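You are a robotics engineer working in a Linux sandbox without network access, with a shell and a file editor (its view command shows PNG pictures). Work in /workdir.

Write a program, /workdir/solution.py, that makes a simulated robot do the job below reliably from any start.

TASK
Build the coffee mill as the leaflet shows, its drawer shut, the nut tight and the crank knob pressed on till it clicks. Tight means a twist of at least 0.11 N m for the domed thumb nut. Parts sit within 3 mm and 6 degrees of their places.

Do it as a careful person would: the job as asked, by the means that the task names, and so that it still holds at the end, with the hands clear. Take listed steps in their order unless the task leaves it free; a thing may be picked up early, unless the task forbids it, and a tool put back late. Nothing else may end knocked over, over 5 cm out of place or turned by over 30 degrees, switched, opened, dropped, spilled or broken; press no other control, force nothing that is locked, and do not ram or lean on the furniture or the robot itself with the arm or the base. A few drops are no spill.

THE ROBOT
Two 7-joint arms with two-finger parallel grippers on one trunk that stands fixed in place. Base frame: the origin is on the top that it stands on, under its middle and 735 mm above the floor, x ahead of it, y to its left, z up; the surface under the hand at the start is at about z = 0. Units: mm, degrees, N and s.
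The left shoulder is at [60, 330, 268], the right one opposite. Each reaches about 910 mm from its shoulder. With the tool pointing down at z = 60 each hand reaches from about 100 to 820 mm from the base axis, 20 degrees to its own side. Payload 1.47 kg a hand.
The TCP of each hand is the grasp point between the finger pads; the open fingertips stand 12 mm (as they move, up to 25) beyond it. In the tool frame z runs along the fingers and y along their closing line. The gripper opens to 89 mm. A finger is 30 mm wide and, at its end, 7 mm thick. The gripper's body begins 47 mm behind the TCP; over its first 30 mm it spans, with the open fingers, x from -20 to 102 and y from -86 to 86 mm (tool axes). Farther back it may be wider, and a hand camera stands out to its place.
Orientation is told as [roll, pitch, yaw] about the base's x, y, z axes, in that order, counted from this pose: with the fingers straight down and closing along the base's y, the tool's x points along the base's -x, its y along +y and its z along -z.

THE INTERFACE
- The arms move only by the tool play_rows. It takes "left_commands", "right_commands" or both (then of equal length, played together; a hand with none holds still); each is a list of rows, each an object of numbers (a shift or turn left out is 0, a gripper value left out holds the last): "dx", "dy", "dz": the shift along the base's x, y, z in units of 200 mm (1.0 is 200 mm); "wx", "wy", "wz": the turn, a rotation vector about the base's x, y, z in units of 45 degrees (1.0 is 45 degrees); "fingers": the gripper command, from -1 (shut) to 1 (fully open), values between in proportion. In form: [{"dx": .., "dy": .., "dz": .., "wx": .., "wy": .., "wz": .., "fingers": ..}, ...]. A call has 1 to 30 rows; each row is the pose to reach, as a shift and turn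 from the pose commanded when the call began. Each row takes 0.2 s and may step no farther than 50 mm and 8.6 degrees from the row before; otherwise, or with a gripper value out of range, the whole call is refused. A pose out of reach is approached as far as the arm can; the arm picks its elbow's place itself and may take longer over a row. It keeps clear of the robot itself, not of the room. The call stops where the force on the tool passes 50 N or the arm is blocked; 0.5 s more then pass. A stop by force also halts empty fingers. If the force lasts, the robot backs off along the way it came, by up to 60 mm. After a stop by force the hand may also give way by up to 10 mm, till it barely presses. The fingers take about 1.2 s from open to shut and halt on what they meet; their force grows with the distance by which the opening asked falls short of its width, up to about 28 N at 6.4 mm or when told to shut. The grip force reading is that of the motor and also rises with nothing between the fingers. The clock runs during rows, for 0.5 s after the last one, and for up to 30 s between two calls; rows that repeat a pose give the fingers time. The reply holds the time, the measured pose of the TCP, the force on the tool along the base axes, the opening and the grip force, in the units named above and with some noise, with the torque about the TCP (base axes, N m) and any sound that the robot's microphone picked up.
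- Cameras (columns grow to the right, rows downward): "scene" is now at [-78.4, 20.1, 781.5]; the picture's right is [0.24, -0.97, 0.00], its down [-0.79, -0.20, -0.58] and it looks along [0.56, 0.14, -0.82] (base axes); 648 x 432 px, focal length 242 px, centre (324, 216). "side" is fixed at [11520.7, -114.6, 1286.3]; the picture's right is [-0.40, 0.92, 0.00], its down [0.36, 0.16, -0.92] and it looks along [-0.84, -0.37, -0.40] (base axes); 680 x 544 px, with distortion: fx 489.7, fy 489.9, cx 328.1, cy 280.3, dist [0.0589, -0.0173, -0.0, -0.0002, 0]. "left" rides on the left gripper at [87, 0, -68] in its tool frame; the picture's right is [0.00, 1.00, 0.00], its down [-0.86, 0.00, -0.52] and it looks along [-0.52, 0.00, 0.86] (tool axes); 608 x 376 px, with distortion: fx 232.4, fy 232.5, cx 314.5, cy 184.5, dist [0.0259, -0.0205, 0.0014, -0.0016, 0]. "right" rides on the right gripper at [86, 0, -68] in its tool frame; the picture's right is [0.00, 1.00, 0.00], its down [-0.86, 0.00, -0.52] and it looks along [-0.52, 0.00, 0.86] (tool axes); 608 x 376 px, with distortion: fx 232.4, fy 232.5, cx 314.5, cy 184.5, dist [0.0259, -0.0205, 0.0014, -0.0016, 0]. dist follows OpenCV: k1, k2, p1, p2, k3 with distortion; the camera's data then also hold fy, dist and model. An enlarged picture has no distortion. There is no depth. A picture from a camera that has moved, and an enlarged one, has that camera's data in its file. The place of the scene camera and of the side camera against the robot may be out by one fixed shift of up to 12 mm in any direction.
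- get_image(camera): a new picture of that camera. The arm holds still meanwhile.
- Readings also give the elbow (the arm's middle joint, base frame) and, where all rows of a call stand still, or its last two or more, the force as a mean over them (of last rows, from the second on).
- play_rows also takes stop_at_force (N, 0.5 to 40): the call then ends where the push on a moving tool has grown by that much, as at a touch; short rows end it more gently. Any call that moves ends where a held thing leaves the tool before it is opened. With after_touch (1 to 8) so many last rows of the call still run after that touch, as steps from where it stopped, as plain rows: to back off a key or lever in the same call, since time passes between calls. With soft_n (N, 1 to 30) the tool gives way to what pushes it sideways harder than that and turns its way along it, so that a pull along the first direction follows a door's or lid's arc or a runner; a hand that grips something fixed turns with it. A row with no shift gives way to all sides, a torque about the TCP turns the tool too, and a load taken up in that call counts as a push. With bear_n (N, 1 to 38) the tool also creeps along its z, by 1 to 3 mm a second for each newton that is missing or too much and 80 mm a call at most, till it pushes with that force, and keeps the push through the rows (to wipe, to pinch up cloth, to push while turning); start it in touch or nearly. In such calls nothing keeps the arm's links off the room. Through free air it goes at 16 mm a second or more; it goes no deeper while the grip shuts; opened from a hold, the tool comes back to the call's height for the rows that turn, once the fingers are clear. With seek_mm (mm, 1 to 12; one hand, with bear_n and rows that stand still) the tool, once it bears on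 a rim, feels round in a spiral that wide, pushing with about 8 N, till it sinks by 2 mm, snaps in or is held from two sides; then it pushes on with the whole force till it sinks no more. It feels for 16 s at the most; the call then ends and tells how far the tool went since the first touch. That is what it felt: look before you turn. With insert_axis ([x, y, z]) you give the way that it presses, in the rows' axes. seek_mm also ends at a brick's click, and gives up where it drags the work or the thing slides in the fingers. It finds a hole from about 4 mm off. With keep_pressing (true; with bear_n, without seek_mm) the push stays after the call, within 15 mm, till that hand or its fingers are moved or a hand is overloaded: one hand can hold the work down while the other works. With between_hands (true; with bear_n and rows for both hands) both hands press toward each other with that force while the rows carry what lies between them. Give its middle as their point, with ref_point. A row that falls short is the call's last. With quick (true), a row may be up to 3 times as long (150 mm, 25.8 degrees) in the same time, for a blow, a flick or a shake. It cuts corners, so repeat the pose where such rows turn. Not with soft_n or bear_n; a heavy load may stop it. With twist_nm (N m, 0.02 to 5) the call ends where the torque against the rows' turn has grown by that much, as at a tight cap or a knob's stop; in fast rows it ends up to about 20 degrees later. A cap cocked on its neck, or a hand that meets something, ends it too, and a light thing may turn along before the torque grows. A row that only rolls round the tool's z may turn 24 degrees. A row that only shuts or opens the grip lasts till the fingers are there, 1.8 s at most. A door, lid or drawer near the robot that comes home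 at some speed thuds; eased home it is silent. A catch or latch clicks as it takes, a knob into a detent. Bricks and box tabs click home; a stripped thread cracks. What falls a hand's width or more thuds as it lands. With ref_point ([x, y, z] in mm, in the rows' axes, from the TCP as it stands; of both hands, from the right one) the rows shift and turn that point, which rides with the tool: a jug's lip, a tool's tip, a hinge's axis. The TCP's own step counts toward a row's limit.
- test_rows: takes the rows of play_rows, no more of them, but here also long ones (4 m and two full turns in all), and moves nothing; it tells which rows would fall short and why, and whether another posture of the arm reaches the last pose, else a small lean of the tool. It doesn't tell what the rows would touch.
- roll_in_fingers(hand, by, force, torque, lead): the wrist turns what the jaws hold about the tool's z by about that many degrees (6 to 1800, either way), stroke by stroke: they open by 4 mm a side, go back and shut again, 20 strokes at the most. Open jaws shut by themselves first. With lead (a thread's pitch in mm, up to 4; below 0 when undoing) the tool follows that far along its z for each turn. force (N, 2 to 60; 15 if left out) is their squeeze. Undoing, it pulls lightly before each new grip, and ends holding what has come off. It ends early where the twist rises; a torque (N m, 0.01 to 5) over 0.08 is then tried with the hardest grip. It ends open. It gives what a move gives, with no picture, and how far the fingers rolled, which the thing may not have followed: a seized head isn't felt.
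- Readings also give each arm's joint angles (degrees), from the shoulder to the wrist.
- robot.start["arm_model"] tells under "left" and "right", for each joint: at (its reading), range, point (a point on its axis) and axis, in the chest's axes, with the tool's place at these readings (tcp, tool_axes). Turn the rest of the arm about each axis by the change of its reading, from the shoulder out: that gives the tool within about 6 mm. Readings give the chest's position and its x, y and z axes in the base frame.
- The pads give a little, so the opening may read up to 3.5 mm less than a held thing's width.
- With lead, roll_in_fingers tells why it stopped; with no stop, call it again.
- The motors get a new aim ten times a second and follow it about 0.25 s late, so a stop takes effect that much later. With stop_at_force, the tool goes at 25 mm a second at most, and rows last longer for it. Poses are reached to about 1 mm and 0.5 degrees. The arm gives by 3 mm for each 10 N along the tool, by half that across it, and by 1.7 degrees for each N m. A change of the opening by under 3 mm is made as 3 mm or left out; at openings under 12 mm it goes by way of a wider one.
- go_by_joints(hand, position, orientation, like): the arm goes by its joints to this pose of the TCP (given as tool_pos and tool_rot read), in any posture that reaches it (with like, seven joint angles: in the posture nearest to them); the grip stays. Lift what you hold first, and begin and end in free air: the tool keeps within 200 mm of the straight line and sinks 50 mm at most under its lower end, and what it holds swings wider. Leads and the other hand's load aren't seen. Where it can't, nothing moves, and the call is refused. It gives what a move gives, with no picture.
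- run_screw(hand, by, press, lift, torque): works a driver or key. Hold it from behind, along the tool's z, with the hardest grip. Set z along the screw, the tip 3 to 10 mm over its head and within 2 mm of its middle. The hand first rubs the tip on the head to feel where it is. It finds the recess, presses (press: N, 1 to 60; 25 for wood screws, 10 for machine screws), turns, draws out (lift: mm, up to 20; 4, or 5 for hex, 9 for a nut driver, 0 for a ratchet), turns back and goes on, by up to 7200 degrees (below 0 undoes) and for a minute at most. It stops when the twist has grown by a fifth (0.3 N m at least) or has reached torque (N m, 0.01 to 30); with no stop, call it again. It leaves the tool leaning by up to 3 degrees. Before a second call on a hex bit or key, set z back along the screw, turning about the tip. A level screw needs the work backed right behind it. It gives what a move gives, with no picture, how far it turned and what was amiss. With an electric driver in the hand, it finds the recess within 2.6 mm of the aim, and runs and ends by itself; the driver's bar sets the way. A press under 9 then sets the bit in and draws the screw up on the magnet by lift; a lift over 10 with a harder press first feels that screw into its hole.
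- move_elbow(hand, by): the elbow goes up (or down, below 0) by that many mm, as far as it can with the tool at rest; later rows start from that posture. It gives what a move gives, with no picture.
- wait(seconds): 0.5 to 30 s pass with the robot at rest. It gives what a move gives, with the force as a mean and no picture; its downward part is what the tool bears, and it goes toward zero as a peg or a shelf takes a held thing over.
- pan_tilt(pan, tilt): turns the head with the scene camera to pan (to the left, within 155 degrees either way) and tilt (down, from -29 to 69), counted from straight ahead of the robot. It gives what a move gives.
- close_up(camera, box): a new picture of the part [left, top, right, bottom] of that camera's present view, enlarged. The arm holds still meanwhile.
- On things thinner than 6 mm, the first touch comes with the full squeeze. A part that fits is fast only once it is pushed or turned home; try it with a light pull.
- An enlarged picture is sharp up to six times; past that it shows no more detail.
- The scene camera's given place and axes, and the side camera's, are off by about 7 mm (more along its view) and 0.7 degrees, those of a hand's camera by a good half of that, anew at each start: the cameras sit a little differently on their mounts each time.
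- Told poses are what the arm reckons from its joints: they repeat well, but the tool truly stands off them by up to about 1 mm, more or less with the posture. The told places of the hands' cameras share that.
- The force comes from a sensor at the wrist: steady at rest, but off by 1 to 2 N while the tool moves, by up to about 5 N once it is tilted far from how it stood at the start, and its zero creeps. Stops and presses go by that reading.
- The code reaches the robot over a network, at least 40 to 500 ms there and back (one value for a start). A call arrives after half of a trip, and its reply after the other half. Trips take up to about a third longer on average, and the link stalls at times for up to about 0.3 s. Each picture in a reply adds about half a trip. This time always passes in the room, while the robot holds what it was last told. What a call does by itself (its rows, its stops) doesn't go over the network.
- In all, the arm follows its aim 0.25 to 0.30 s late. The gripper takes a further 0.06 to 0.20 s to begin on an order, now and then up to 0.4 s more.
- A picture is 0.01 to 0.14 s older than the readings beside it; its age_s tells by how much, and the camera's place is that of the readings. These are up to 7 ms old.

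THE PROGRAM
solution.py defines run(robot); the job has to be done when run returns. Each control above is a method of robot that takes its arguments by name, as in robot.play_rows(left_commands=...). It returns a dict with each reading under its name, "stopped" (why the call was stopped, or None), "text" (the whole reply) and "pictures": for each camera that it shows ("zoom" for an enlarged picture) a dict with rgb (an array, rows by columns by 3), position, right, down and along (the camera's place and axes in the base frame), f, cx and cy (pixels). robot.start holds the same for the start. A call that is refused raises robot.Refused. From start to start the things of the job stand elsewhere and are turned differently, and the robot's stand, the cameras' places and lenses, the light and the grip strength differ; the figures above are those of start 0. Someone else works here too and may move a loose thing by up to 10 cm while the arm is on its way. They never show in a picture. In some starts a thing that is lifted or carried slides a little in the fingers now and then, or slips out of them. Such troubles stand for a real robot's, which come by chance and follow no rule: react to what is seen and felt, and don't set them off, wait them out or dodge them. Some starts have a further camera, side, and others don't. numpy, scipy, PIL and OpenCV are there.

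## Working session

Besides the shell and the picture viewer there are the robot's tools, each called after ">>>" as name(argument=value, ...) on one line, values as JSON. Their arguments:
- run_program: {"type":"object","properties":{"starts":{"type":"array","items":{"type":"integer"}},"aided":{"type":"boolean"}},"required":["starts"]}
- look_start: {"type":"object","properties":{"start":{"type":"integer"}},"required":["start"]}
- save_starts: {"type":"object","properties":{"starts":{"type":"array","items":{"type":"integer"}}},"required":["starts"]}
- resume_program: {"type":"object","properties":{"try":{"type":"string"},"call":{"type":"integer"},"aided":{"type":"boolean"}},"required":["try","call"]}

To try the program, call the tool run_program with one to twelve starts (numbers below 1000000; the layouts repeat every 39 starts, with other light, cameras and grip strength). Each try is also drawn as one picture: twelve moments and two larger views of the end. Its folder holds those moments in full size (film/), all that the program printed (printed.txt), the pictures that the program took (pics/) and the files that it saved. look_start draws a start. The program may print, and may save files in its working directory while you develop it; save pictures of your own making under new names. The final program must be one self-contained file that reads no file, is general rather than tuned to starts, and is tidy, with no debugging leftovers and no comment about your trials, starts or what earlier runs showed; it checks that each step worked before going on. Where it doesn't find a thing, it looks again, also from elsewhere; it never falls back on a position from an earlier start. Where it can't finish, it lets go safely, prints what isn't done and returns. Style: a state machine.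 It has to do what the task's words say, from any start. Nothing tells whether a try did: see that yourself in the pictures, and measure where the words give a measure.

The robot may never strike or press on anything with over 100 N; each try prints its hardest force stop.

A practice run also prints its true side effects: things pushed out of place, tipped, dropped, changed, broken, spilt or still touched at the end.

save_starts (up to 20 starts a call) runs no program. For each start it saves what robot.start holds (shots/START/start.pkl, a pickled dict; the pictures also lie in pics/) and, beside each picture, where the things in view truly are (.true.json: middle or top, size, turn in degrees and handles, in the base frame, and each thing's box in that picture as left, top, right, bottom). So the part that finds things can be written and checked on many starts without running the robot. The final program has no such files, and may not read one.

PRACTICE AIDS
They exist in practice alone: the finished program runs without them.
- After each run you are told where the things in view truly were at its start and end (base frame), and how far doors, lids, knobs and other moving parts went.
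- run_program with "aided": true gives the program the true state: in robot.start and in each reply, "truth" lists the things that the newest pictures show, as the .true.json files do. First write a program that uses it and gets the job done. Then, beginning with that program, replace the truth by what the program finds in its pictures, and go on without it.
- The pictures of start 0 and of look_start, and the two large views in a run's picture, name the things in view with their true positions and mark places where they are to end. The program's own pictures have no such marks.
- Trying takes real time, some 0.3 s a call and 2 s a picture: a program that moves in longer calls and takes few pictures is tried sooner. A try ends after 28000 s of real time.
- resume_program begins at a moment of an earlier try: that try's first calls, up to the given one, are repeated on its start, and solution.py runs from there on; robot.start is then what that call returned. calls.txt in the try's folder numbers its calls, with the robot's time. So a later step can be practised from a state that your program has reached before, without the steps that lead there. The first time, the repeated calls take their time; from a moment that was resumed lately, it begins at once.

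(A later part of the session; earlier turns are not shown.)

```bash
cd /workdir; cat src/f_vision.py; ls dev; cat dev/load.py dev/vt.py dev/t15.py
```

```text
# ---------------------------------------------------------------- pictures

def sample(image, pixels):
    """The image's values at pixels of the shape (rows, columns, 2)."""
    return cv2.remap(image, pixels.astype(np.float32), None, cv2.INTER_LINEAR, borderMode=cv2.BORDER_REPLICATE)


def blurred(image, sigma):
    return cv2.GaussianBlur(image, (0, 0), sigma)


class Picture:
    """An undistorted picture, taken from `pose`. `screens` are shapes, with their poses, that may hide things."""

    def __init__(self, data, pose, screens=()):
        self.rgb, self.pose, self.screens = data['rgb'].astype(np.float32), pose, list(screens)
        self.focal, self.centre = data['f'], np.array([data['cx'], data['cy']]) - 0.5
        self.shades = blurred(np.sqrt(self.rgb + 4), 0.8)

    def project(self, points):
        local = carry(inverse(self.pose), points)
        return self.focal * local[..., :2] / np.maximum(local[..., 2:], 1) + self.centre

    def contains(self, pixels, margin=4):
        return ((pixels > margin) & (pixels < np.array(self.rgb.shape[1::-1]) - margin)).all(-1)

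    def scale(self, point):
        """Pixels to the millimetre at this point."""
        return self.focal / norm(point - self.pose[:3, 3])

    def shows(self, points, but=None):
        shown = self.contains(self.project(points))
        for shape, pose in self.screens:
            local, eye = carry(inverse(pose), points), carry(inverse(pose), self.pose[:3, 3])
            near = shown & (norm(np.cross(unit(local - eye), shape.middle - eye)) < shape.radius)
            if shape is not but and near.any():
                shown[near] = ~shape.hides(eye, local[near])
        return shown

    def outline(self, shape, pose):
        """The samples of the outline that are in view, and the edges' runs there."""
        points, runs = shape.outline(carry(inverse(pose), self.pose[:3, 3]))
        points, runs = carry(pose, points), runs @ pose[:3, :3].T
        shown = self.shows(points, shape)
        return points[shown], runs[shown]

    def normals(self, points, runs):
        """The normals of these runs in the picture, and their lengths in pixels."""
        runs = self.project(points + runs / 2) - self.project(points - runs / 2)
        return unit(runs) @ [[0, -1], [1, 0]], norm(runs)

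    def contrast(self, points, normals, lengths, reach):
        """The strength of the edge across each normal, at whole pixels from -reach to reach."""
        steps, tangents = np.arange(-reach - 1, reach + 2), normals @ [[0, 1], [-1, 0]]
        lines = self.project(points)[:, None] + normals[:, None] * steps[:, None]
        along = (tangents * np.maximum(lengths, 4)[:, None])[:, None]
        shades = np.mean([sample(self.shades, lines + share * along) for share in (-0.5, -0.25, 0, 0.25, 0.5)], 0)
        return norm(shades[:, 2:] - shades[:, :-2])

    @cached_property
    def tints(self):
        """Hue (red over green) and lightness against those of the felt, which is the greenest thing in view."""
        logs = np.log(blurred(self.rgb, 1.3) + 6)
        hue, light = logs[..., 0] - logs[..., 1], logs[..., 1]
        felt = hue <= np.percentile(hue, 6)
        return np.dstack([hue - np.median(hue[felt]), light - np.median(light[felt])])

    def tone_map(self, tone):
        """How well each pixel suits a part of this tone; from 0 to 1."""
        hue, light = self.tints[..., 0], self.tints[..., 1]
        warm, dark = np.clip((hue - 0.12) / 0.1, 0, 1), np.clip((-light - 0.3) / 0.3, 0, 1)
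        pale = warm * np.clip((0.6 - hue) / 0.15, 0, 1)
        return {'warm': warm, 'red': np.clip((hue - 0.4) / 0.15, 0, 1), 'dark': np.maximum(dark, 0.5 * pale),
                'steel': np.maximum(pale, 0.6 * dark)}[tone]

    def edge_maps(self, slack):
        """For eight directions of the normal, how clear an edge lies within `slack` pixels; from 0 to 1."""
        across, down = (cv2.Sobel(self.shades, -1, *order, scale=0.25) for order in ((1, 0), (0, 1)))
        disc, maps = cv2.getStructuringElement(cv2.MORPH_ELLIPSE, (2 * int(slack) + 1,) * 2), []
        offsets = np.mgrid[-6:7, -6:7]
        for angle in np.arange(8) * np.pi / 8:
            cos, sin = np.cos(angle), np.sin(angle)
            streak = np.exp(-(offsets[1] * cos + offsets[0] * sin) ** 2 / 0.6 - (offsets ** 2).sum(0) / 18)
            normal, tangent = (norm(cv2.filter2D(slope, -1, streak / streak.sum()))
                               for slope in (across * cos + down * sin, down * cos - across * sin))
            clear = np.clip((normal - 1.5 * tangent - 0.3) / 0.9, 0, 1).astype(np.float32)
            maps.append(blurred(cv2.dilate(clear, disc), 0.4 + 0.4 * slack))
        return np.array(maps)

    def pixels(self, points, shifts):
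        """Row and column of each point after each shift; the picture's corner stands for all that is outside."""
        local = carry(inverse(self.pose), points).astype(np.float32) + (shifts @ self.pose[:3, :3]).astype(np.float32)[:, None]
        columns, rows = (self.focal * local[..., i] / local[..., 2] + (self.centre[i] + 0.5) for i in (0, 1))
        inside = (rows >= 0) & (rows < self.rgb.shape[0]) & (columns >= 0) & (columns < self.rgb.shape[1])
        return (rows * inside).astype(int), (columns * inside).astype(int)

    def likeness(self, maps, points, runs, shifts):
        """How well the edge maps match an outline after each shift."""
        normals, lengths = self.normals(points, runs)
        directions = np.round(heading(normals) / 22.5).astype(int) % 8
        return maps[(directions, *self.pixels(points, shifts))] @ lengths / (lengths.sum() + 1e-6)

    def agreement(self, shape, pose):
        """The share of the visible outline that lies on edges of the picture."""
        points, runs = self.outline(shape, pose)
        normals, lengths = self.normals(points, runs)
        if not len(points):
            return 0.0
        near = int(0.35 * self.scale(pose[:3, 3])) + 1
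        strength = self.contrast(points, normals, lengths, 3 * near + 2)
        on_edge = strength[:, 2 * near + 2:4 * near + 3].max(1)
        return np.clip((on_edge - 1.2 * np.median(strength, 1) - 0.1) / 0.4, 0, 1) @ lengths / lengths.sum()

    def edge_errors(self, shape, pose, reach):
        """How far the picture's edges lie off the outline, in pixels: the points, the errors, their weights and
        how they change with a shift of each point."""
        points, runs = self.outline(shape, pose)
        normals, lengths = self.normals(points, runs)
        if not len(points):
            return points, lengths, lengths, points
        reach = int(reach * self.scale(pose[:3, 3])) + 3
        strength = self.contrast(points, normals, lengths, reach)
        before, middle, after = strength[:, :-2], strength[:, 1:-1], strength[:, 2:]
        steps = np.arange(1 - reach, reach)
        peaks = np.where((middle > before) & (middle >= after), middle, 0)
        best = np.arange(len(points)), (np.minimum(peaks, 3) * np.exp(-(steps / reach) ** 2)).argmax(1)
        errors = steps[best[1]] + np.clip((before - after)[best] / (2 * (before - 2 * middle + after)[best] - 1e-9), -1, 1)
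        weights = np.clip((peaks[best] - 0.25) / 1.2, 0, 1) * np.minimum(lengths / 8, 1)
        local = carry(inverse(self.pose), points)
        slopes = np.c_[normals, -(normals * local[:, :2]).sum(1) / local[:, 2]] * self.focal / local[:, 2:]
        return points, errors, weights, slopes @ self.pose[:3, :3].T


def pose_rates(pose, points, slopes):
    """How edge errors change with a shift and a turn (degrees) of the pose along and about its own axes."""
    return np.hstack([slopes @ pose[:3, :3], np.radians(np.cross(points - pose[:3, 3], slopes)) @ pose[:3, :3]])


def robust_step(rates, errors, weights, spread, offset, width):
    """The change of the parameters that explains most errors, held to a prior that lies `offset` behind."""
    step, stiffness = np.zeros(len(spread)), 1 / np.square(spread)
    for _ in range(6):
        trust = weights / (1 + ((errors - rates @ step) / width) ** 2)
        step = np.linalg.solve(rates.T @ (rates * trust[:, None]) + np.diag(stiffness), rates.T @ (trust * errors) - stiffness * offset)
    return step


def fit(shape, pose, picture, spread, about=None, reaches=(2, 1.5, 1, 0.6, 0.4)):
    """Moves the shape onto the picture's edges. `spread` is how far it may be off, along and about the axes of `about`."""
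    about = frame(carry(pose, shape.middle)) if about is None else about
    within, moved = inverse(about) @ pose, np.zeros(6)
    for reach in reaches:
        points, errors, weights, slopes = picture.edge_errors(shape, about @ within, reach)
        width = 0.6 + 0.25 * reach * picture.scale(pose[:3, 3])
        step = robust_step(pose_rates(about, points, slopes), errors, weights, spread, moved, width)
        about, moved = about @ frame(step[:3], step[3:]), moved + step
    return about @ within


def seek(picture, shape, poses, shifts, spread, about=None):
    """The pose that fits best, sought at all shifts from each of the poses, and its agreement with the picture."""
    maps, found = picture.edge_maps(0.9 * picture.scale(poses[0][:3, 3])), []
    for pose in poses:
        points, runs = picture.outline(shape, pose)
        if len(points):
            every = slice(None, None, len(points) // 150 + 1)
            match = picture.likeness(maps, points[every], runs[every], shifts)
            found.append((match.max(), shifted(pose, shifts[match.argmax()])))
    fits = [fit(shape, pose, picture, spread, about) for _, pose in sorted(found, key=lambda entry: -entry[0])[:2]]
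    return max([(pose, picture.agreement(shape, pose)) for pose in fits] or [(poses[0], 0.0)], key=lambda entry: entry[1])


def resting(shape, turn, at, floor):
    """The pose in which the shape, so turned, lies on the floor with its middle over `at`."""
    pose = turn @ frame(-shape.middle)
    return shifted(pose, (at[0], at[1], floor - carry(pose, shape.corners)[:, 2].min()))


def grid(*axes):
    return np.stack(np.meshgrid(*axes, indexing='ij'), -1).reshape(-1, len(axes))


def find_board(picture):
    """The board's pose, from its felt and the easel's place on it; and how well that fits, from 0 to 1."""
    xs, ys, near = np.arange(0, 1300, 5), np.arange(-800, 800, 5), np.arange(-520, 521, 5)
    pixels = picture.project(grid(xs, ys, [BOARD_HEIGHT])).reshape(len(xs), len(ys), 2)
    green = np.clip(2 - sample(picture.tints[..., 0], pixels) / 0.08, -1, 1) * picture.contains(pixels)
    found = []
    for yaw in range(0, 360, 2):
        local = carry(spun(-yaw * Z), grid(near, near, [0]))[:, :2]
        outside = box_distance(local, BOARD_HALF)
        easel = box_distance(local - ON_BOARD['easel'][:2, 3] - (0, 90), (212, 90)) < 0
        pattern = np.select([easel, outside < 0, outside < 40], [-1.0, 1.0, -1.0]) * np.where(outside > -40, 2, 1)
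        match = cv2.filter2D(green, -1, pattern.reshape(len(near), -1) / np.abs(pattern).sum(), borderType=cv2.BORDER_CONSTANT)
        row, column = np.unravel_index(match.argmax(), match.shape)
        found.append((match.max(), xs[row], ys[column], yaw))
    match, x, y, yaw = max(found)
    return frame((x, y, BOARD_HEIGHT), yaw * Z), match


def search(picture, shape, tone, turns, places, floor, count=3):
    """The likeliest poses, apart from each other, of a shape that lies at one of the places in one of the turns."""
    maps = np.vstack([picture.edge_maps(1.6 * picture.scale(np.r_[places.mean(0), floor])), picture.tone_map(tone)[None]])
    cover = np.zeros(maps.shape[1:], np.uint8)
    cover[0, 0] = 1
    for screen, pose in picture.screens:
        for solid in screen.solids * (screen is not shape):
            cv2.fillConvexPoly(cover, cv2.convexHull(picture.project(carry(pose, solid.corners)).astype(np.int32)), 1)
    maps[:, cover > 0] = 0.3
    tiles, found = np.round(places / 90), []
    for tile in np.unique(tiles, axis=0):
        offsets = np.c_[places - 90 * tile, np.zeros(len(places))][(tiles == tile).all(1)]
        for turn in turns:
            pose = resting(shape, turn, 90 * tile, floor)
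            suits = maps[8][picture.pixels(carry(pose, shape.skin[:30]), offsets)].mean(1)
            if suits.max() > 0.4:
                points, runs = shape.sketch(carry(inverse(pose), picture.pose[:3, 3]))
                shifts = offsets[suits > 0.4]
                match = picture.likeness(maps, carry(pose, points), runs @ pose[:3, :3].T, shifts) * np.sqrt(suits[suits > 0.4])
                found.append((match.max(), shifted(pose, shifts[match.argmax()])))
    chosen = []
    for match, pose in sorted(found, key=lambda entry: -entry[0]):
        if len(chosen) < count and all(norm(carry(pose, shape.skin[0]) - carry(other, shape.skin[0])) > 12 for _, other in chosen):
            chosen.append((match, pose))
    return chosen
__pycache__
c2.py
c3.py
collect.py
e014.py
e018.py
e020.py
e021.py
e022.py
e023.py
exp.py
fake.py
lib.py
load.py
meas1.py
meas2.py
meas3.py
meas4.py
mont.py
p.sh
par.pkl
par2.pkl
refine.py
show.py
t1.py
t10.py
t11.py
t12.py
t13.py
t14.py
t15.py
t2.py
t3.py
t4.py
t5.py
t6.py
t7.py
t8.py
t9.py
vis0.py
vt.py
import glob,sys,pickle,time,os,json
for _f in sorted(glob.glob('/workdir/src/*.py')): exec(compile(open(_f).read(),_f,'exec'))
np.set_printoptions(suppress=True,precision=2,linewidth=200)
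TRUE={'grounds drawer':'drawer','mill spindle':'spindle','cone burr':'cone','ring burr':'ring burr','bean hopper':'hopper','copper hopper lid':'lid','setting ring':'setting ring','mill crank':'crank','domed thumb nut':'nut','wooden crank knob':'knob','coffee mill leaflet':'easel','inlaid mill case':'case','coffee mill board':'board'}
def start_truth(s):
    T={}
    for f in sorted(glob.glob(f'/workdir/shots/{s%39}/pics/*.true.json')):
        for t in json.load(open(f))['things']:
            if t['name'] in TRUE: T.setdefault(TRUE[t['name']],t)
    return T
exec(open('/workdir/dev/load.py').read())
sys.path.insert(0,'/workdir/dev'); from show import sheet,label
STARTS=sorted(int(os.path.basename(f)[:-4]) for f in glob.glob('/workdir/data/[0-9]*.pkl'))
def data(s): return {d['tag']:d for d in pickle.load(open(f'/workdir/data/{s}.pkl','rb'))}
def draw(p,items,text='',rot=True,col=(0,255,255)):
    im=(255*(p.rgb/255.)**0.7).astype(np.uint8)
    for sh,pose in items:
        for u in p.project(p.outline(sh,pose)[0]): cv2.circle(im,tuple(np.round(u*16).astype(int).tolist()),14,col,-1,cv2.LINE_AA,4)
    return label(im[::-1,::-1] if rot else im,text)
def true_pose(name,t):
    return frame(t['centre'],t['yaw']*Z)@frame(-SHAPES[name].middle)
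def six(P): return np.r_[P[:3,3],turn_between(np.eye(4),P)]
def pic(d,mount=np.eye(4),screens=()): return Picture(d['P'],d['pose']@CAMERA_IN_TOOL@mount,[(gripper_screen(d['gap']),d['pose']),*screens])
exec(open('/workdir/dev/fake.py').read())
def true_bench(s):
    T=start_truth(s); board=frame(T['board']['centre'][:2]+[9],T['board']['yaw']*Z); b=Bench(table=np.eye(4))
    for k,v in ON_BOARD.items(): b[k]=board@v
    for n,p in PARTS.items():
        if n in T and n!='spindle': b[n]=resting(p.shape,spun(T[n]['yaw']*Z)@p.attitudes[0],T[n]['centre'],9)
    return b
def tl(P): return int(round(np.degrees(np.arctan2(-P[2,0],-P[2,2]))))
if __name__=='__main__':
  for s in map(int,sys.argv[1:]):
    b=true_bench(s); R=Fake(s); H=Hand(R,'left' if b['case'][1,3]>0 else 'right',b); built={}; PL=Planner(H,built); o=[]; t=time.time()
    flip=spun(180*Z) if b['case'][0,0]>0 else np.eye(4)
    for n,part in PARTS.items():
        if n not in b: o.append(n+' unseen'); continue
        S=b['case']@(flip if n in('crank','knob') else np.eye(4))@part.seat.pose
        seats=S@SPINS if part.is_round else S[None]
        for k in range(5):
            pl=PL.to_mill(n,seats,np.zeros(len(seats)))
            if pl and not pl.blockers: break
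            m=pl.blockers[0] if pl else n; a=PL.aside(m)
            if a and a.blockers: m=a.blockers[0]; a=PL.aside(m)
            o.append('[%s %s %s]'%('blk' if pl else 'none',m,a and tl(b[m]@a.grasp)))
            if not a: break
            b[m]=a.place
        if pl: o.append('%s %d%s%s'%(n[:4],tl(b[n]@pl.grasp),'' if not pl.lift else '^%d'%pl.lift,'n' if pl.opening-pl.width<15 else '')+('>%d'%tl(pl.place@pl.grasp) if n=='knob' else ''))
        b[n]=S; built[n]=1
    print(s,H.side[0],*o,'%.0fs'%(time.time()-t),sep=' | ',flush=True)
```

```bash
cd /workdir; cat dev/fake.py dev/c2.py dev/c3.py dev/show.py; cat dev/t8.py; cat dev/t13.py
```

```text
exec(open('/workdir/dev/load.py').read())
class Fake:
    """kinematic stand-in, no pictures"""
    class Refused(Exception): pass
    def __init__(s,n):
        s.start=pickle.load(open(f'/workdir/shots/{n}/start.pkl','rb')); s.state={k:v for k,v in s.start.items() if k!='pictures'}; s.rows=0
        s.ch={k:Chain(s.start['arm_model'][k],np.array(s.start['chest position'])) for k in('left','right')}
    def pose(s,h): return frame(s.state[h+'_tool_pos'],Rotation.from_euler('xyz',s.state[h+'_tool_rot'],degrees=True).as_rotvec(degrees=True))@TOOL_DOWN
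    def put(s,h,P):
        s.state[h+'_tool_pos']=P[:3,3].tolist(); s.state[h+'_tool_rot']=Rotation.from_matrix((P@TOOL_DOWN)[:3,:3]).as_euler('xyz',degrees=True).tolist()
        s.state[h+'_joint angles']=s.ch[h].upright(P[None])[0][0].tolist()
    def play_rows(s,left_commands=None,right_commands=None,**k):
        h,rows=('left',left_commands) if left_commands else ('right',right_commands); P0=s.pose(h); Q=P0
        for r in rows:
            P=placed(spun(45*np.array([r['wx'],r['wy'],r['wz']]))@P0,P0[:3,3]+200*np.array([r['dx'],r['dy'],r['dz']]))
            assert norm(P[:3,3]-Q[:3,3])<50 and norm(turn_between(P,Q))<8.6,(P,Q); Q=P; s.rows+=1
            if 'fingers' in r: s.state[h+'_finger_gap']=(r['fingers']+1)*44.5
        s.put(h,P); return dict(s.state)
    def go_by_joints(s,hand,position,orientation,like):
        s.put(hand,frame(position,Rotation.from_euler('xyz',orientation,degrees=True).as_rotvec(degrees=True))@TOOL_DOWN); return dict(s.state)
exec(open('/workdir/dev/load.py').read())
def run(robot):
    s=int(os.getcwd().split('start')[-1]); bench=Bench(); out=[]
    hands={k:Hand(robot,k,bench) for k in('left','right')}
    for h in hands.values(): h.park()
    T=start_truth(s); case=frame(T['case']['centre'][:2]+[9],T['case']['yaw']*Z); board=case@inverse(CASE_ON_BOARD)
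    bench['case']=case; bench['easel']=board@EASEL_ON_BOARD; bench['stand']=board@STAND_ON_BOARD; bench['spindle']=bench['stand']@frame((0,0,18))
    A=hands['left' if case[1,3]>0 else 'right']
    def zoom(tag,pt,size):
        v=carry(inverse(A.pose@CAMERA_IN_TOOL),pt); u=232.4*v[:2]/v[2]+[314.5,184.5]; hw=max(232.4*size/2/v[2],31.5)
        r=robot.close_up(camera=A.side,box=[int(k) for k in (max(0,u[0]-hw*1.617),max(0,u[1]-hw),min(608,u[0]+hw*1.617),min(376,u[1]+hw))])
        out.append(dict(tag=tag,P=r['pictures']['zoom'],pose=A.pose,gap=A.gap,truth=r.get('truth'),side=A.side))
    R=case[:3,:3]
    for i,d in enumerate([(0,.7,-.7),(.6,.2,-.8),(-.6,.2,-.8),(0,-.1,-1)]):
        p=carry(case,[0,0,60]); A.face(p,260,R@d,['case']); A.rest_force(); zoom('cal%d'%i,p,190)
        if i in(0,3):
            for g in (70,40,15,89):
                A.grip(g); A.rest_force(); zoom('f%d_%d'%(i,g),carry(A.pose,[0,0,finger_reach(g)-10]),max(60,(g+50)/1.6))
    pickle.dump(out,open('/workdir/data/f%d.pkl'%s,'wb'))
exec(open('/workdir/dev/load.py').read())
def run(robot):
    s=int(os.getcwd().split('start')[-1]); bench=Bench(); L=open('log.txt','w',1)
    hands={k:Hand(robot,k,bench) for k in('left','right')}
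    T=start_truth(s); case=frame(T['case']['centre'][:2]+[9],T['case']['yaw']*Z); board=case@inverse(CASE_ON_BOARD)
    bench['case']=case; bench['easel']=board@EASEL_ON_BOARD; bench['stand']=board@STAND_ON_BOARD; bench['spindle']=bench['stand']@frame((0,0,18))
    for h in hands.values(): h.park()
    A=hands['left' if case[1,3]>0 else 'right']
    for pt,g in (((0,-40,98),20),((0,-40,98),85),({1:(-120,-150,0),30:(-60,-170,0)}[s],20)):
        p=carry(case,pt); G=placed(pointing_down(heading(case[:,1])+180),p+finger_reach(g)*Z)
        A.grip(g); A.travel(shifted(G,45*Z)); A.move(shifted(G,4*Z)); f0=A.rest_force()[2]; o=[]
        for dz in np.arange(2,-6,-1.):
            A.play([shifted(G,dz*Z)]*3); o.append('%.0f: %.1f %.1fN'%(dz,A.pose[2,3]-finger_reach(A.gap),A.force[2]-f0))
            if A.force[2]-f0>7: break
        print(pt,A.gap,*o,sep=' | ',file=L); A.move(shifted(G,45*Z))
import sys,pickle,cv2,numpy as np,re
def sheet(ims,f='/tmp/a.png',cols=3,scale=1):
    ims=[cv2.resize(i,None,fx=scale,fy=scale,interpolation=cv2.INTER_AREA) for i in ims] if scale!=1 else ims
    h=max(i.shape[0] for i in ims); w=max(i.shape[1] for i in ims); W=np.zeros((h*((len(ims)+cols-1)//cols),w*cols,3),np.uint8)
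    for k,i in enumerate(ims): W[k//cols*h:k//cols*h+i.shape[0],k%cols*w:k%cols*w+i.shape[1]]=i if i.ndim==3 else i[...,None]
    cv2.imwrite(f,W[...,::-1])
def label(im,t):
    im=np.ascontiguousarray(im).copy(); cv2.putText(im,t,(4,18),0,.6,(0,0,0),3); cv2.putText(im,t,(4,18),0,.6,(255,255,0),1); return im
if __name__=='__main__':
    pat,cols,scale=sys.argv[1],int(sys.argv[2]),float(sys.argv[3])
    sheet([label(d['P']['rgb'][::-1,::-1] if d['tag']!='scene' else d['P']['rgb'],f"{s} {d['tag']}") for s in sys.argv[4:] for d in pickle.load(open(f'/workdir/data/{s}.pkl','rb')) if re.search(pat,d['tag'])],cols=cols,scale=scale)
exec(open('/workdir/dev/vt.py').read())
CAL=pickle.load(open('/workdir/data/cal.pkl','rb')); ims=[]; OUT={}
names=sys.argv[1].split(',')
for s in [int(a) for a in sys.argv[2:]] or STARTS:
    D=data(s); T=start_truth(s); c,m=CAL[s]; o=[]
    for n in names:
        if 'zoom '+n not in D: continue
        part=PARTS[n]; p=pic(D['zoom '+n],m)
        tum=spun(part.tumbles[0]); sym=part.is_round and lean(tum)<1
        turns=[spun(a*Z)@tum for a in ([0] if sym else np.arange(0,360,min(15,330/part.shape.radius)))]
        places=np.array(T[n]['centre'][:2])+grid(np.arange(-15,16,1.5),np.arange(-15,16,1.5))
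        sc,P=search(p,part.shape,part.tone,turns,places,9)[0]
        P=fit(part.shape,P,[p],(3,3,.1,.1,.1,5) if n!='crank' else (3,3,3,10,5,5))
        a=p.agreement(part.shape,P); o.append('%s %.2f %.2f %s'%(n[:4],sc,a,np.round(carry(P,part.shape.middle)[:2]-T[n]['centre'][:2],1)))
        im=draw(p,[(part.shape,P)],f'{s} {a:.2f}',rot=False); u=p.project(carry(P,part.shape.middle)).astype(int); r=int(part.shape.radius*p.scale(P[:3,3])*1.05)
        im=np.pad(im,((300,300),(300,300),(0,0)))[u[1]+300-r:u[1]+300+r,u[0]+300-r:u[0]+300+r]; ims.append(label(cv2.resize(im,(360,360)),f'{s} {a:.2f}'))
    print(s,*o,sep=' | ')
sheet(ims[:20],cols=5)
exec(open('/workdir/dev/refine.py').read())
th,MM=pickle.load(open('/workdir/data/fing.pkl','rb')); ref={}
for s,m in MM.items():
    D={d['tag']:d for d in pickle.load(open(f'/workdir/data/f{s}.pkl','rb'))}
    C0=frame(-3*Z)@CAMERA_IN_TOOL@m; o=[]; ref[s]=C0
    for t in ('f0_40','f3_40','f0_70','f3_70'):
        d=D[t]; p=Picture(d['P'],CAMERA_IN_TOOL); t0=time.time()
        shifts=grid(np.arange(-11,11.1,1.2),np.arange(-11,11.1,1.2),np.arange(-18,18.1,1.5))@CAMERA_IN_TOOL[:3,:3].T
        P,a=seek(p,Shape(*fingertips(d['gap'])),[np.eye(4)],shifts,(5,5,5,.4,.4,.4),CAMERA_IN_TOOL); C=inverse(P)@CAMERA_IN_TOOL
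        E=C@inverse(C0); o.append('%.2f %s'%(a,np.round(np.r_[carry(E,(0,0,25))-(0,0,25),six(E)[3:]],1)))
    print(s,*o,round(time.time()-t0,1))
pickle.dump(ref,open('/workdir/data/cams.pkl','wb'))
```

```bash
cd /workdir; cat dev/lib.py dev/e018.py dev/e020.py dev/e021.py dev/e022.py dev/e023.py | head -330
```

```text
import numpy as np, os, sys, time, pickle
from scipy.spatial.transform import Rotation as Rot
R0=np.diag([-1.,1,-1])
def rpy(r): return Rot.from_euler('xyz',r,degrees=True).as_matrix()@R0
def to_rpy(R): return Rot.from_matrix(R@R0).as_euler('xyz',degrees=True)
def rv(v): return Rot.from_rotvec(v,degrees=True).as_matrix()
def down(yaw,tilt=0):
    # tilt>0: fingers point toward the camera's looking direction (forward)
    return rv([0,0,yaw])@rv([0,-tilt,0])@R0
class Kin:
    def __init__(s,m,chest):
        s.at=np.array(m['at']); s.rng=np.array(m['range']); s.pt=np.array(m['point'])+chest
        s.ax=np.array(m['axis']); s.ax/=np.linalg.norm(s.ax,axis=1)[:,None]
        s.tcp=np.array(m['tcp'])+chest; s.R=np.array(m['tool_axes']).T
        u,_,v=np.linalg.svd(s.R); s.R=u@v
    def fk(s,q):
        R=np.eye(3); t=np.zeros(3); P=[];A=[]
        for i in range(7):
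            P.append(R@s.pt[i]+t); A.append(R@s.ax[i])
            a=s.ax[i]; th=np.radians(q[i]-s.at[i]); K=np.array([[0,-a[2],a[1]],[a[2],0,-a[0]],[-a[1],a[0],0]])
            Ri=np.eye(3)+np.sin(th)*K+(1-np.cos(th))*K@K
            t=R@(s.pt[i]-Ri@s.pt[i])+t; R=R@Ri
        return R@s.tcp+t,R@s.R,np.array(P),np.array(A)
    def ik(s,p,Rt,q0,fix3=True,it=60):
        q=np.array(q0,float)
        for _ in range(it):
            x,R,P,A=s.fk(q)
            e=np.r_[p-x,200*Rot.from_matrix(Rt@R.T).as_rotvec()]
            if np.abs(e).max()<0.05: return q,True
            J=np.vstack([np.cross(A,x-P).T,200*A.T])
            if fix3: J[:,2]=0
            dq=np.degrees(J.T@np.linalg.solve(J@J.T+25*np.eye(6),e))
            dq*=min(1,20/np.abs(dq).max()); q+=dq
            q[:6]=np.clip(q[:6],s.rng[:6,0],s.rng[:6,1]); q[6]=(q[6]+180)%360-180
        return q,False
class Dev:
    def __init__(s,robot):
        s.robot=robot; s.r=robot.start
        s.kin={h:Kin(robot.start['arm_model'][h],np.array(robot.start['chest position'])) for h in('left','right')} if 'arm_model' in robot.start else None
        if s.kin is None:
            d=pickle.load(open('/workdir/shots/0/start.pkl','rb'))
            s.kin={h:Kin(d['arm_model'][h],np.array(d['chest position'])) for h in('left','right')}
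        s.T={}; s.upd(s.r); s.n=0
    def upd(s,r):
        for t in r.get('truth',[]) or []: s.T[t['name']]=t
        if 'left_tool_pos' in r: s.r=r
        return r
    def pose(s,h): return np.array(s.r[h+'_tool_pos']),rpy(s.r[h+'_tool_rot'])
    def brief(s,h,tag=''):
        r=s.r
        extra=[l for l in r['text'].split('\n') if not l.startswith(('time','left_','right_','chest','head')) and 'joints allow' not in l]
        print(tag,'t',r['time'],h,r[h+'_tool_pos'],r[h+'_tool_rot'],'F',r[h+'_force'],'M',r[h+'_moment'],'gap',r[h+'_finger_gap'],'gf',r[h+'_grasp_force'],'q',r[h+'_joint angles'],'stop',r['stopped'],extra)
    def rows(s,h,rows,tag='',**kw):
        r=s.upd(s.robot.play_rows(**{h+'_commands':rows},**kw)); s.brief(h,tag); return r
    def move(s,h,p,R=None,step=40,rstep=8,fingers=None,hold=0,tag='',**kw):
        p0,Ra=s.pose(h)
        if R is None: R=Ra
        w=Rot.from_matrix(R@Ra.T).as_rotvec(degrees=True); d=np.array(p)-p0
        n=min(30-hold,int(max(np.linalg.norm(d)/step,np.linalg.norm(w)/rstep))+1)
        rows=[dict(zip(['dx','dy','dz','wx','wy','wz'],[float(v) for v in np.r_[d/200,w/45]*min(1,(i+1)/n)])) for i in range(n+hold)]
        if fingers is not None:
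            for r in rows: r['fingers']=fingers
        return s.rows(h,rows,tag,**kw)
    def grip(s,h,gap,n=1,tag='grip'):
        return s.rows(h,[{'fingers':float(np.clip(gap/89*2-1,-1,1))}]*n,tag)
    def like(s,h,p,R):
        k=s.kin[h]; sh=k.pt[0]; az=np.degrees(np.arctan2(p[1]-sh[1],p[0]-sh[0]))
        q,ok=k.ik(np.array(p,float),R,[az*k.ax[0][2],0,0,80,0,80,0])
        return q,ok
    def joints(s,h,p,R,tag='joints'):
        q,ok=s.like(h,p,R); print('like',q.round(),ok)
        r=s.upd(s.robot.go_by_joints(hand=h,position=[float(v) for v in p],orientation=[float(v) for v in to_rpy(R)],like=[float(v) for v in q])); s.brief(h,tag); return r
    def pic(s,cam,box=None,name=None):
        r=s.robot.get_image(camera=cam) if box is None else s.robot.close_up(camera=cam,box=[int(v) for v in box])
        s.upd(r); P=r['pictures'][cam if box is None else 'zoom']
        if name:
            from PIL import Image
            Image.fromarray(P['rgb']).save(name+'.png'); pickle.dump((P,r.get('truth'),{k:v for k,v in s.r.items() if k!='pictures'}),open(name+'.pkl','wb'))
        return P
    def campose(s,h):
        p,R=s.pose(h); c=p+R@np.array([86.7,0,-68.])
        return c,R@np.array([[0,1,0],[-.8565,0,-.5162],[-.5162,0,.8565]]).T
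    def zoom_at(s,h,pt,size,name=None):
        c,A=s.campose(h); v=A.T@(np.array(pt)-c); u=232.4*v[:2]/v[2]+[314.5,184.5]; hw=max(232.4*size/2/v[2],31); 
        return s.pic(h,[max(0,u[0]-hw*1.6),max(0,u[1]-hw),min(608,u[0]+hw*1.6),min(376,u[1]+hw)],name)
    def look(s,h,pt,dist,yaw,tilt=0,off=0):
        # camera at dist from pt; pt at 'off' degrees above the optical axis (toward the picture's top)
        R=down(yaw,tilt); a=np.radians(31.1-off); d=R@np.array([-np.sin(a),0,np.cos(a)])
        return np.array(pt)-d*dist-R@np.array([86.7,0,-68.]),R
def tip(g): return 12+np.sqrt(55**2-(g/2-9)**2)-42.04
def fine(D,h,p,R=None,n=3,tag='fine'):
    for i in range(n):
        p0,Ra=D.pose(h)
        if np.linalg.norm(p0-p)<0.2: break
        D.move(h,p,R,tag=tag)
def turn_to(D,h,p,yaw,tilt=0,az=0):
    y0=(to_rpy(D.pose(h)[1])[2]-az)%360; y1=(yaw-az)%360; p0=D.pose(h)[0]
    if abs(y1-y0)>150: D.move(h,(p0+p)/2,down(az+(y0+y1)/2))
    D.move(h,p,down(yaw,tilt))
def show(D,*names):
    for n in names:
        for k,t in D.T.items():
            if n in k: print('   TRUE',k,t['centre'],'yaw',t['yaw'],'tilt',t['tilt'],t['foot_top_z'])
Z=8.7
def over(D,h,p,R,z,fingers=None):
    p0=D.pose(h)[0]
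    if p0[2]<z-1: D.move(h,[p0[0],p0[1],z],tag='up',fingers=fingers)
    D.joints(h,[p[0],p[1],z],R)
def must(r):
    if r['stopped']: raise SystemExit('stopped: '+r['stopped'])
def pick(D,h,g,R,op,z=260,name=None,lift=30):
    g=np.array(g,float); over(D,h,g,R,z); must(D.move(h,g+[0,0,35],R,fingers=op/44.5-1,hold=2)); must(D.move(h,g,R,stop_at_force=5,step=5)); fine(D,h,g,R,2); D.grip(h,0)
    must(D.move(h,g+[0,0,lift],R,hold=3,tag='lifted'))
    if name: D.zoom_at(h,D.pose(h)[0]+R[:,2]*25,name[1],name[0])
exec(open('/workdir/dev/exp.py').read())
def run(robot):
    S=Spy(robot); A=Arm(S,'left'); C=np.array([555.5,152.1,FZ])
    print('--- hopper')
    H0=np.array([385.4,106.8,FZ]); R=pointing_down(180,0,-6); print('z',R[:3,2])
    side=np.sign(-R[1,2])
    G=placed(R,H0+[0,side*42,35])@frame([0,0,-finger_reach(6)])
    pick(A,G,28,280,30); A.rest_force(); snap(A,name='hop_held'); S.show('hopper')
    P=shifted(G,C-H0+98*Z); A.move(shifted(G,200*Z),shifted(P,102*Z)); A.move(shifted(P,20*Z)); A.settle(A.goal); snap(A,name='hop_over'); S.show('hopper'); S.tag='down'
    A.feel(shifted(P,-4*Z),4,2); A.rest_force(); snap(A,name='hop_down'); S.show('hopper','spindle'); A.grip(28); A.move(shifted(P,100*Z)); snap(A,C+120*Z,130,'hop_done'); S.show('hopper','spindle','case')
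    print('--- lid')
    L0=np.array([244.5,120.5,FZ]); G=T(L0+(16+finger_reach(26))*Z,140); pick(A,G,50,300,30); snap(A,name='lid_held'); S.show('lid')
    P=T(C+(136.5+16+finger_reach(26))*Z,140); A.move(placed(G,[244.5,120.5,P[2,3]+70]),shifted(P,70*Z)); snap(A,name='lid_over'); S.show('lid'); A.settle(shifted(P,38*Z)); S.tag='down'
    A.feel(shifted(P,-4*Z),4,2); A.rest_force(); snap(A,name='lid_down'); S.show('lid','spindle'); A.grip(45); A.move(shifted(P,80*Z)); snap(A,C+160*Z,130,'lid_done'); S.show('lid','hopper','spindle','case')
    print('--- ring')
    R0=np.array([183.1,217.9,FZ]); G=T(R0+6.5*Z,140,25)@frame([-8,0,-(finger_reach(34)-3)]); pick(A,G,55,300,30); snap(A,name='ring_held'); S.show('setting')
    P=shifted(G,C-R0+160.5*Z); A.move(shifted(G,210*Z),shifted(P,45*Z)); snap(A,name='ring_over'); S.show('setting'); A.settle(shifted(P,30*Z)); S.tag='down'
    A.feel(shifted(P,-4*Z),4,2); A.rest_force(); snap(A,name='ring_down'); S.show('setting','spindle'); A.grip(50); A.move(shifted(P,60*Z)); snap(A,C+170*Z,70,'ring_done'); S.show('setting','lid','hopper','spindle','case')
    print('--- crank')
    K0=frame([257.6,309.9,FZ],139.1*Z); g=T([0,0,6.5],0,22)@frame([-8,0,-(finger_reach(22)-3)]); G=K0@g; print(A.chain.upright(G[None]))
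    pick(A,G,45,300,30); snap(A,name='crank_held'); S.show('crank')
    P=frame(C+168.7*Z,180*Z)@g; over(A,P,P[2,3]+60); snap(A,name='crank_over'); S.show('crank'); A.settle(shifted(P,22*Z)); S.tag='down'
    A.feel(shifted(P,-4*Z),4,2); A.rest_force(); snap(A,name='crank_down'); S.show('crank','spindle'); A.grip(45); A.move(shifted(P,60*Z)); snap(A,C+175*Z,90,'crank_done'); S.show('crank','setting','lid','hopper','spindle','case')
exec(open('/workdir/dev/exp.py').read())
def run(robot):
    S=Spy(robot); A=Arm(S,'left'); C=np.array([555.5,152.1,FZ])
    print('--- nut')
    N0=np.array([657.6,288.5,FZ]); G=T(N0+(4+finger_reach(22))*Z,180); pick(A,G,45,300,30); snap(A,carry(A.pose,[0,0,25]),70,'nut_held'); S.show('nut')
    P=shifted(G,C-N0+187*Z); A.move(shifted(G,220*Z),shifted(P,25*Z)); snap(A,C+190*Z,90,'nut_over'); S.show('nut','spindle','crank'); A.settle(shifted(P,4*Z)); S.tag='down'
    A.feel(shifted(P,-12*Z),3,2); A.rest_force(); snap(A,C+190*Z,90,'nut_down'); S.show('nut','spindle','crank')
    for k in range(3):
        S.tag='roll'; A.call('roll_in_fingers',hand='left',by=1800,force=15,torque=0.15,lead=1); A.goal=A.pose
        snap(A,C+190*Z,160,'nut_roll%d'%k); S.show('nut','spindle','crank','case')
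    A.move(shifted(A.goal,60*Z)); snap(A,C+175*Z,160,'nut_done'); S.show('nut','crank','spindle','case')
exec(open('/workdir/dev/exp.py').read())
def run(robot):
    S=Spy(robot); A=Arm(S,'left'); B=Arm(S,'right'); C=np.array([555.5,152.1,FZ])
    H=T(C+[-80,0,169],0,62)@frame([0,0,-8]); H0=H@frame([0,0,-70])
    q,ok=B.chain.upright(np.array([H,H0,shifted(H0,120*Z)])); print(q,ok)
    B.move(shifted(B.goal,[0,0,70])); B.swing(shifted(H0,120*Z),q[2]); B.move(H0,gap=60); snap(B,name='holder_near'); assert not B.feel(H,4,5); B.grip(25); snap(B,name='holder_in')
    for k in range(4):
        S.tag='roll'; A.call('roll_in_fingers',hand='left',by=1800,force=15,torque=0.2,lead=1); A.goal=A.pose; print(A.text)
        snap(B,name='nut_roll%d'%k); S.show('nut','spindle','crank','case')
        if 'twist' in A.text or 'torque' in A.text: break
    A.move(shifted(A.goal,60*Z)); B.grip(50); B.move(H0); snap(A,C+175*Z,160,'nut_done'); S.show('nut','crank','spindle','case')
exec(open('/workdir/dev/exp.py').read())
def run(robot):
    S=Spy(robot); A=Arm(S,'left'); B=Arm(S,'right'); C=np.array([555.5,152.1,FZ])
    def state(): snap(B,C+185*Z,120); S.show('nut','spindle','crank')
    B.grip(21); A.grip(0); G=A.goal; state()
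    for a in (4,8,12,16,20,24):
        A.move(placed(spun(a*Z)@G,G[:3,3])); A.rest_force(); state()
        if abs(A.moment[2])>0.07: break
    A.grip(36); A.move(shifted(A.goal,70*Z)); B.grip(50); B.move(B.goal@frame([0,0,-70])); state()
    B.move(shifted(B.goal,[-50,-120,60]))
    print('--- knob')
    K=frame([483.8,295.5,20.5],177.1*Z)@spun(77.4*Y)@frame([0,0,-18]); c=carry(K,[0,0,22])
    G=T(c+(finger_reach(27)-9)*Z,177.1); pick(A,G,50,300,40); snap(A,carry(A.pose,[0,0,15]),70,'knob_held'); S.show('knob')
    g=inverse(K)@G
    c=[frame([476.2,152.4,203],a*Z)@g for a in range(0,360,15)]; c=[p for p in c if p[1,2]<-0.9]; P=c[len(c)//2]; print(P,A.chain.upright(P[None]))
    over(A,shifted(P,[0,60,0]),P[2,3]+70); A.move(shifted(P,12*Z)); A.settle(A.goal); snap(A,[476,152,208],70,'knob_over'); S.show('knob','crank')
    S.tag='down'; A.feel(shifted(P,-20*Z),3,2); A.rest_force(); snap(A,[476,152,208],70,'knob_down'); S.show('knob','crank','spindle')
    A.grip(45); snap(A,[476,152,208],70,'knob_rel'); S.show('knob','crank'); A.move(A.goal@frame([0,0,-50])); A.move(shifted(A.goal,100*Z),gap=0)
    Q=T([476.2,152.4,245+25],180); over(A,Q,300); A.move(Q); A.rest_force()
    for f in (4,6,6,6,6,6):
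        S.tag='press'; A.feel(shifted(A.goal,-30*Z),f,2); t=A.text; A.rest_force(); snap(B,name='press%d'%S.n); S.show('knob','crank','spindle','case')
        if 'click' in t: break
    A.move(shifted(A.goal,50*Z)); snap(A,name='end'); S.show('knob','crank','spindle','case','nut','lid','hopper')
exec(open('/workdir/dev/exp.py').read())
def run(robot):
    S=Spy(robot); A=Arm(S,'left'); B=Arm(S,'right'); C=np.array([555.5,152.1,FZ])
    def state():
        snap(B); print('   ',*[f"{k.split()[-1]} {S.T[k]['yaw']} {S.T[k]['tilt']} z{S.T[k]['centre'][2]} |" for k in ('domed thumb nut','mill spindle','mill crank') if k in S.T]); S.T.clear()
    def roll(a,lead=1,**kw):
        G=A.goal; n=int(abs(a)/kw.pop('per',20))+1
        rows=[shifted(placed(spun(a*(i+1)/n*Z)@G,G[:3,3]),lead*a*(i+1)/n/360*Z) for i in range(n)]
        for i in range(0,n,7): A.play(rows[i:i+7]+[rows[min(i+6,n-1)]]*2,**kw)
    roll(300,0); A.goal=A.goal; B.grip(21); A.grip(0); state()
    roll(-140); state()
    for k in range(12):
        roll(-10); state()
        if abs(A.moment[2])>0.035: break
    print('back')
    for k in range(3): roll(3); state()
    print('on')
    for k in range(12):
        roll(-6); state()
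        if abs(A.moment[2])>0.19: break
    A.grip(36); A.move(shifted(A.goal,70*Z)); B.grip(50); B.move(B.goal@frame([0,0,-70])); state()
    B.move(shifted(B.goal,[-50,-120,60]))
    print('--- knob')
    K=frame([483.8,295.5,20.5],177.1*Z)@spun(77.4*Y)@frame([0,0,-18]); c=carry(K,[0,0,22])
    G=T(c+(finger_reach(27)-9)*Z,177.1); pick(A,G,50,300,40)
    g=inverse(K)@G
    c=[frame([476.2,152.4,203],a*Z)@g for a in range(0,360,15)]; c=[p for p in c if p[1,2]<-0.9]; P=c[len(c)//2]
    over(A,shifted(P,[0,60,0]),P[2,3]+70); A.move(shifted(P,12*Z)); A.settle(A.goal); snap(A,[476,152,208],70,'knob_over')
    S.tag='down'; A.feel(shifted(P,-20*Z),3,2); A.grip(45); snap(A,[476,152,208],70,'knob_rel'); S.show('knob','crank'); A.move(A.goal@frame([0,0,-70]))
    Q=T([476.2,152.4+8,200],270,90)@spun(90*Z)
    if Q[0,0]>0: Q=Q@spun(180*Z)
    print(Q,A.chain.upright(Q[None]))
    A.move(Q@frame([0,0,-70]),gap=70); assert not A.feel(Q,4,5); snap(A,[476,152,198],90,'sq0'); S.show('knob','crank')
    for gap in (50,47,44,41,38,0):
        A.grip(gap); print([l for l in A.text.split('\n') if 'left_grasp' in l]); snap(A,[476,152,198],90,'sq_%d'%gap); S.show('knob','crank')
    A.grip(70); A.move(Q@frame([0,0,-70])); snap(A,name='end'); S.show('knob','crank','spindle','case','nut','lid','hopper')
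```

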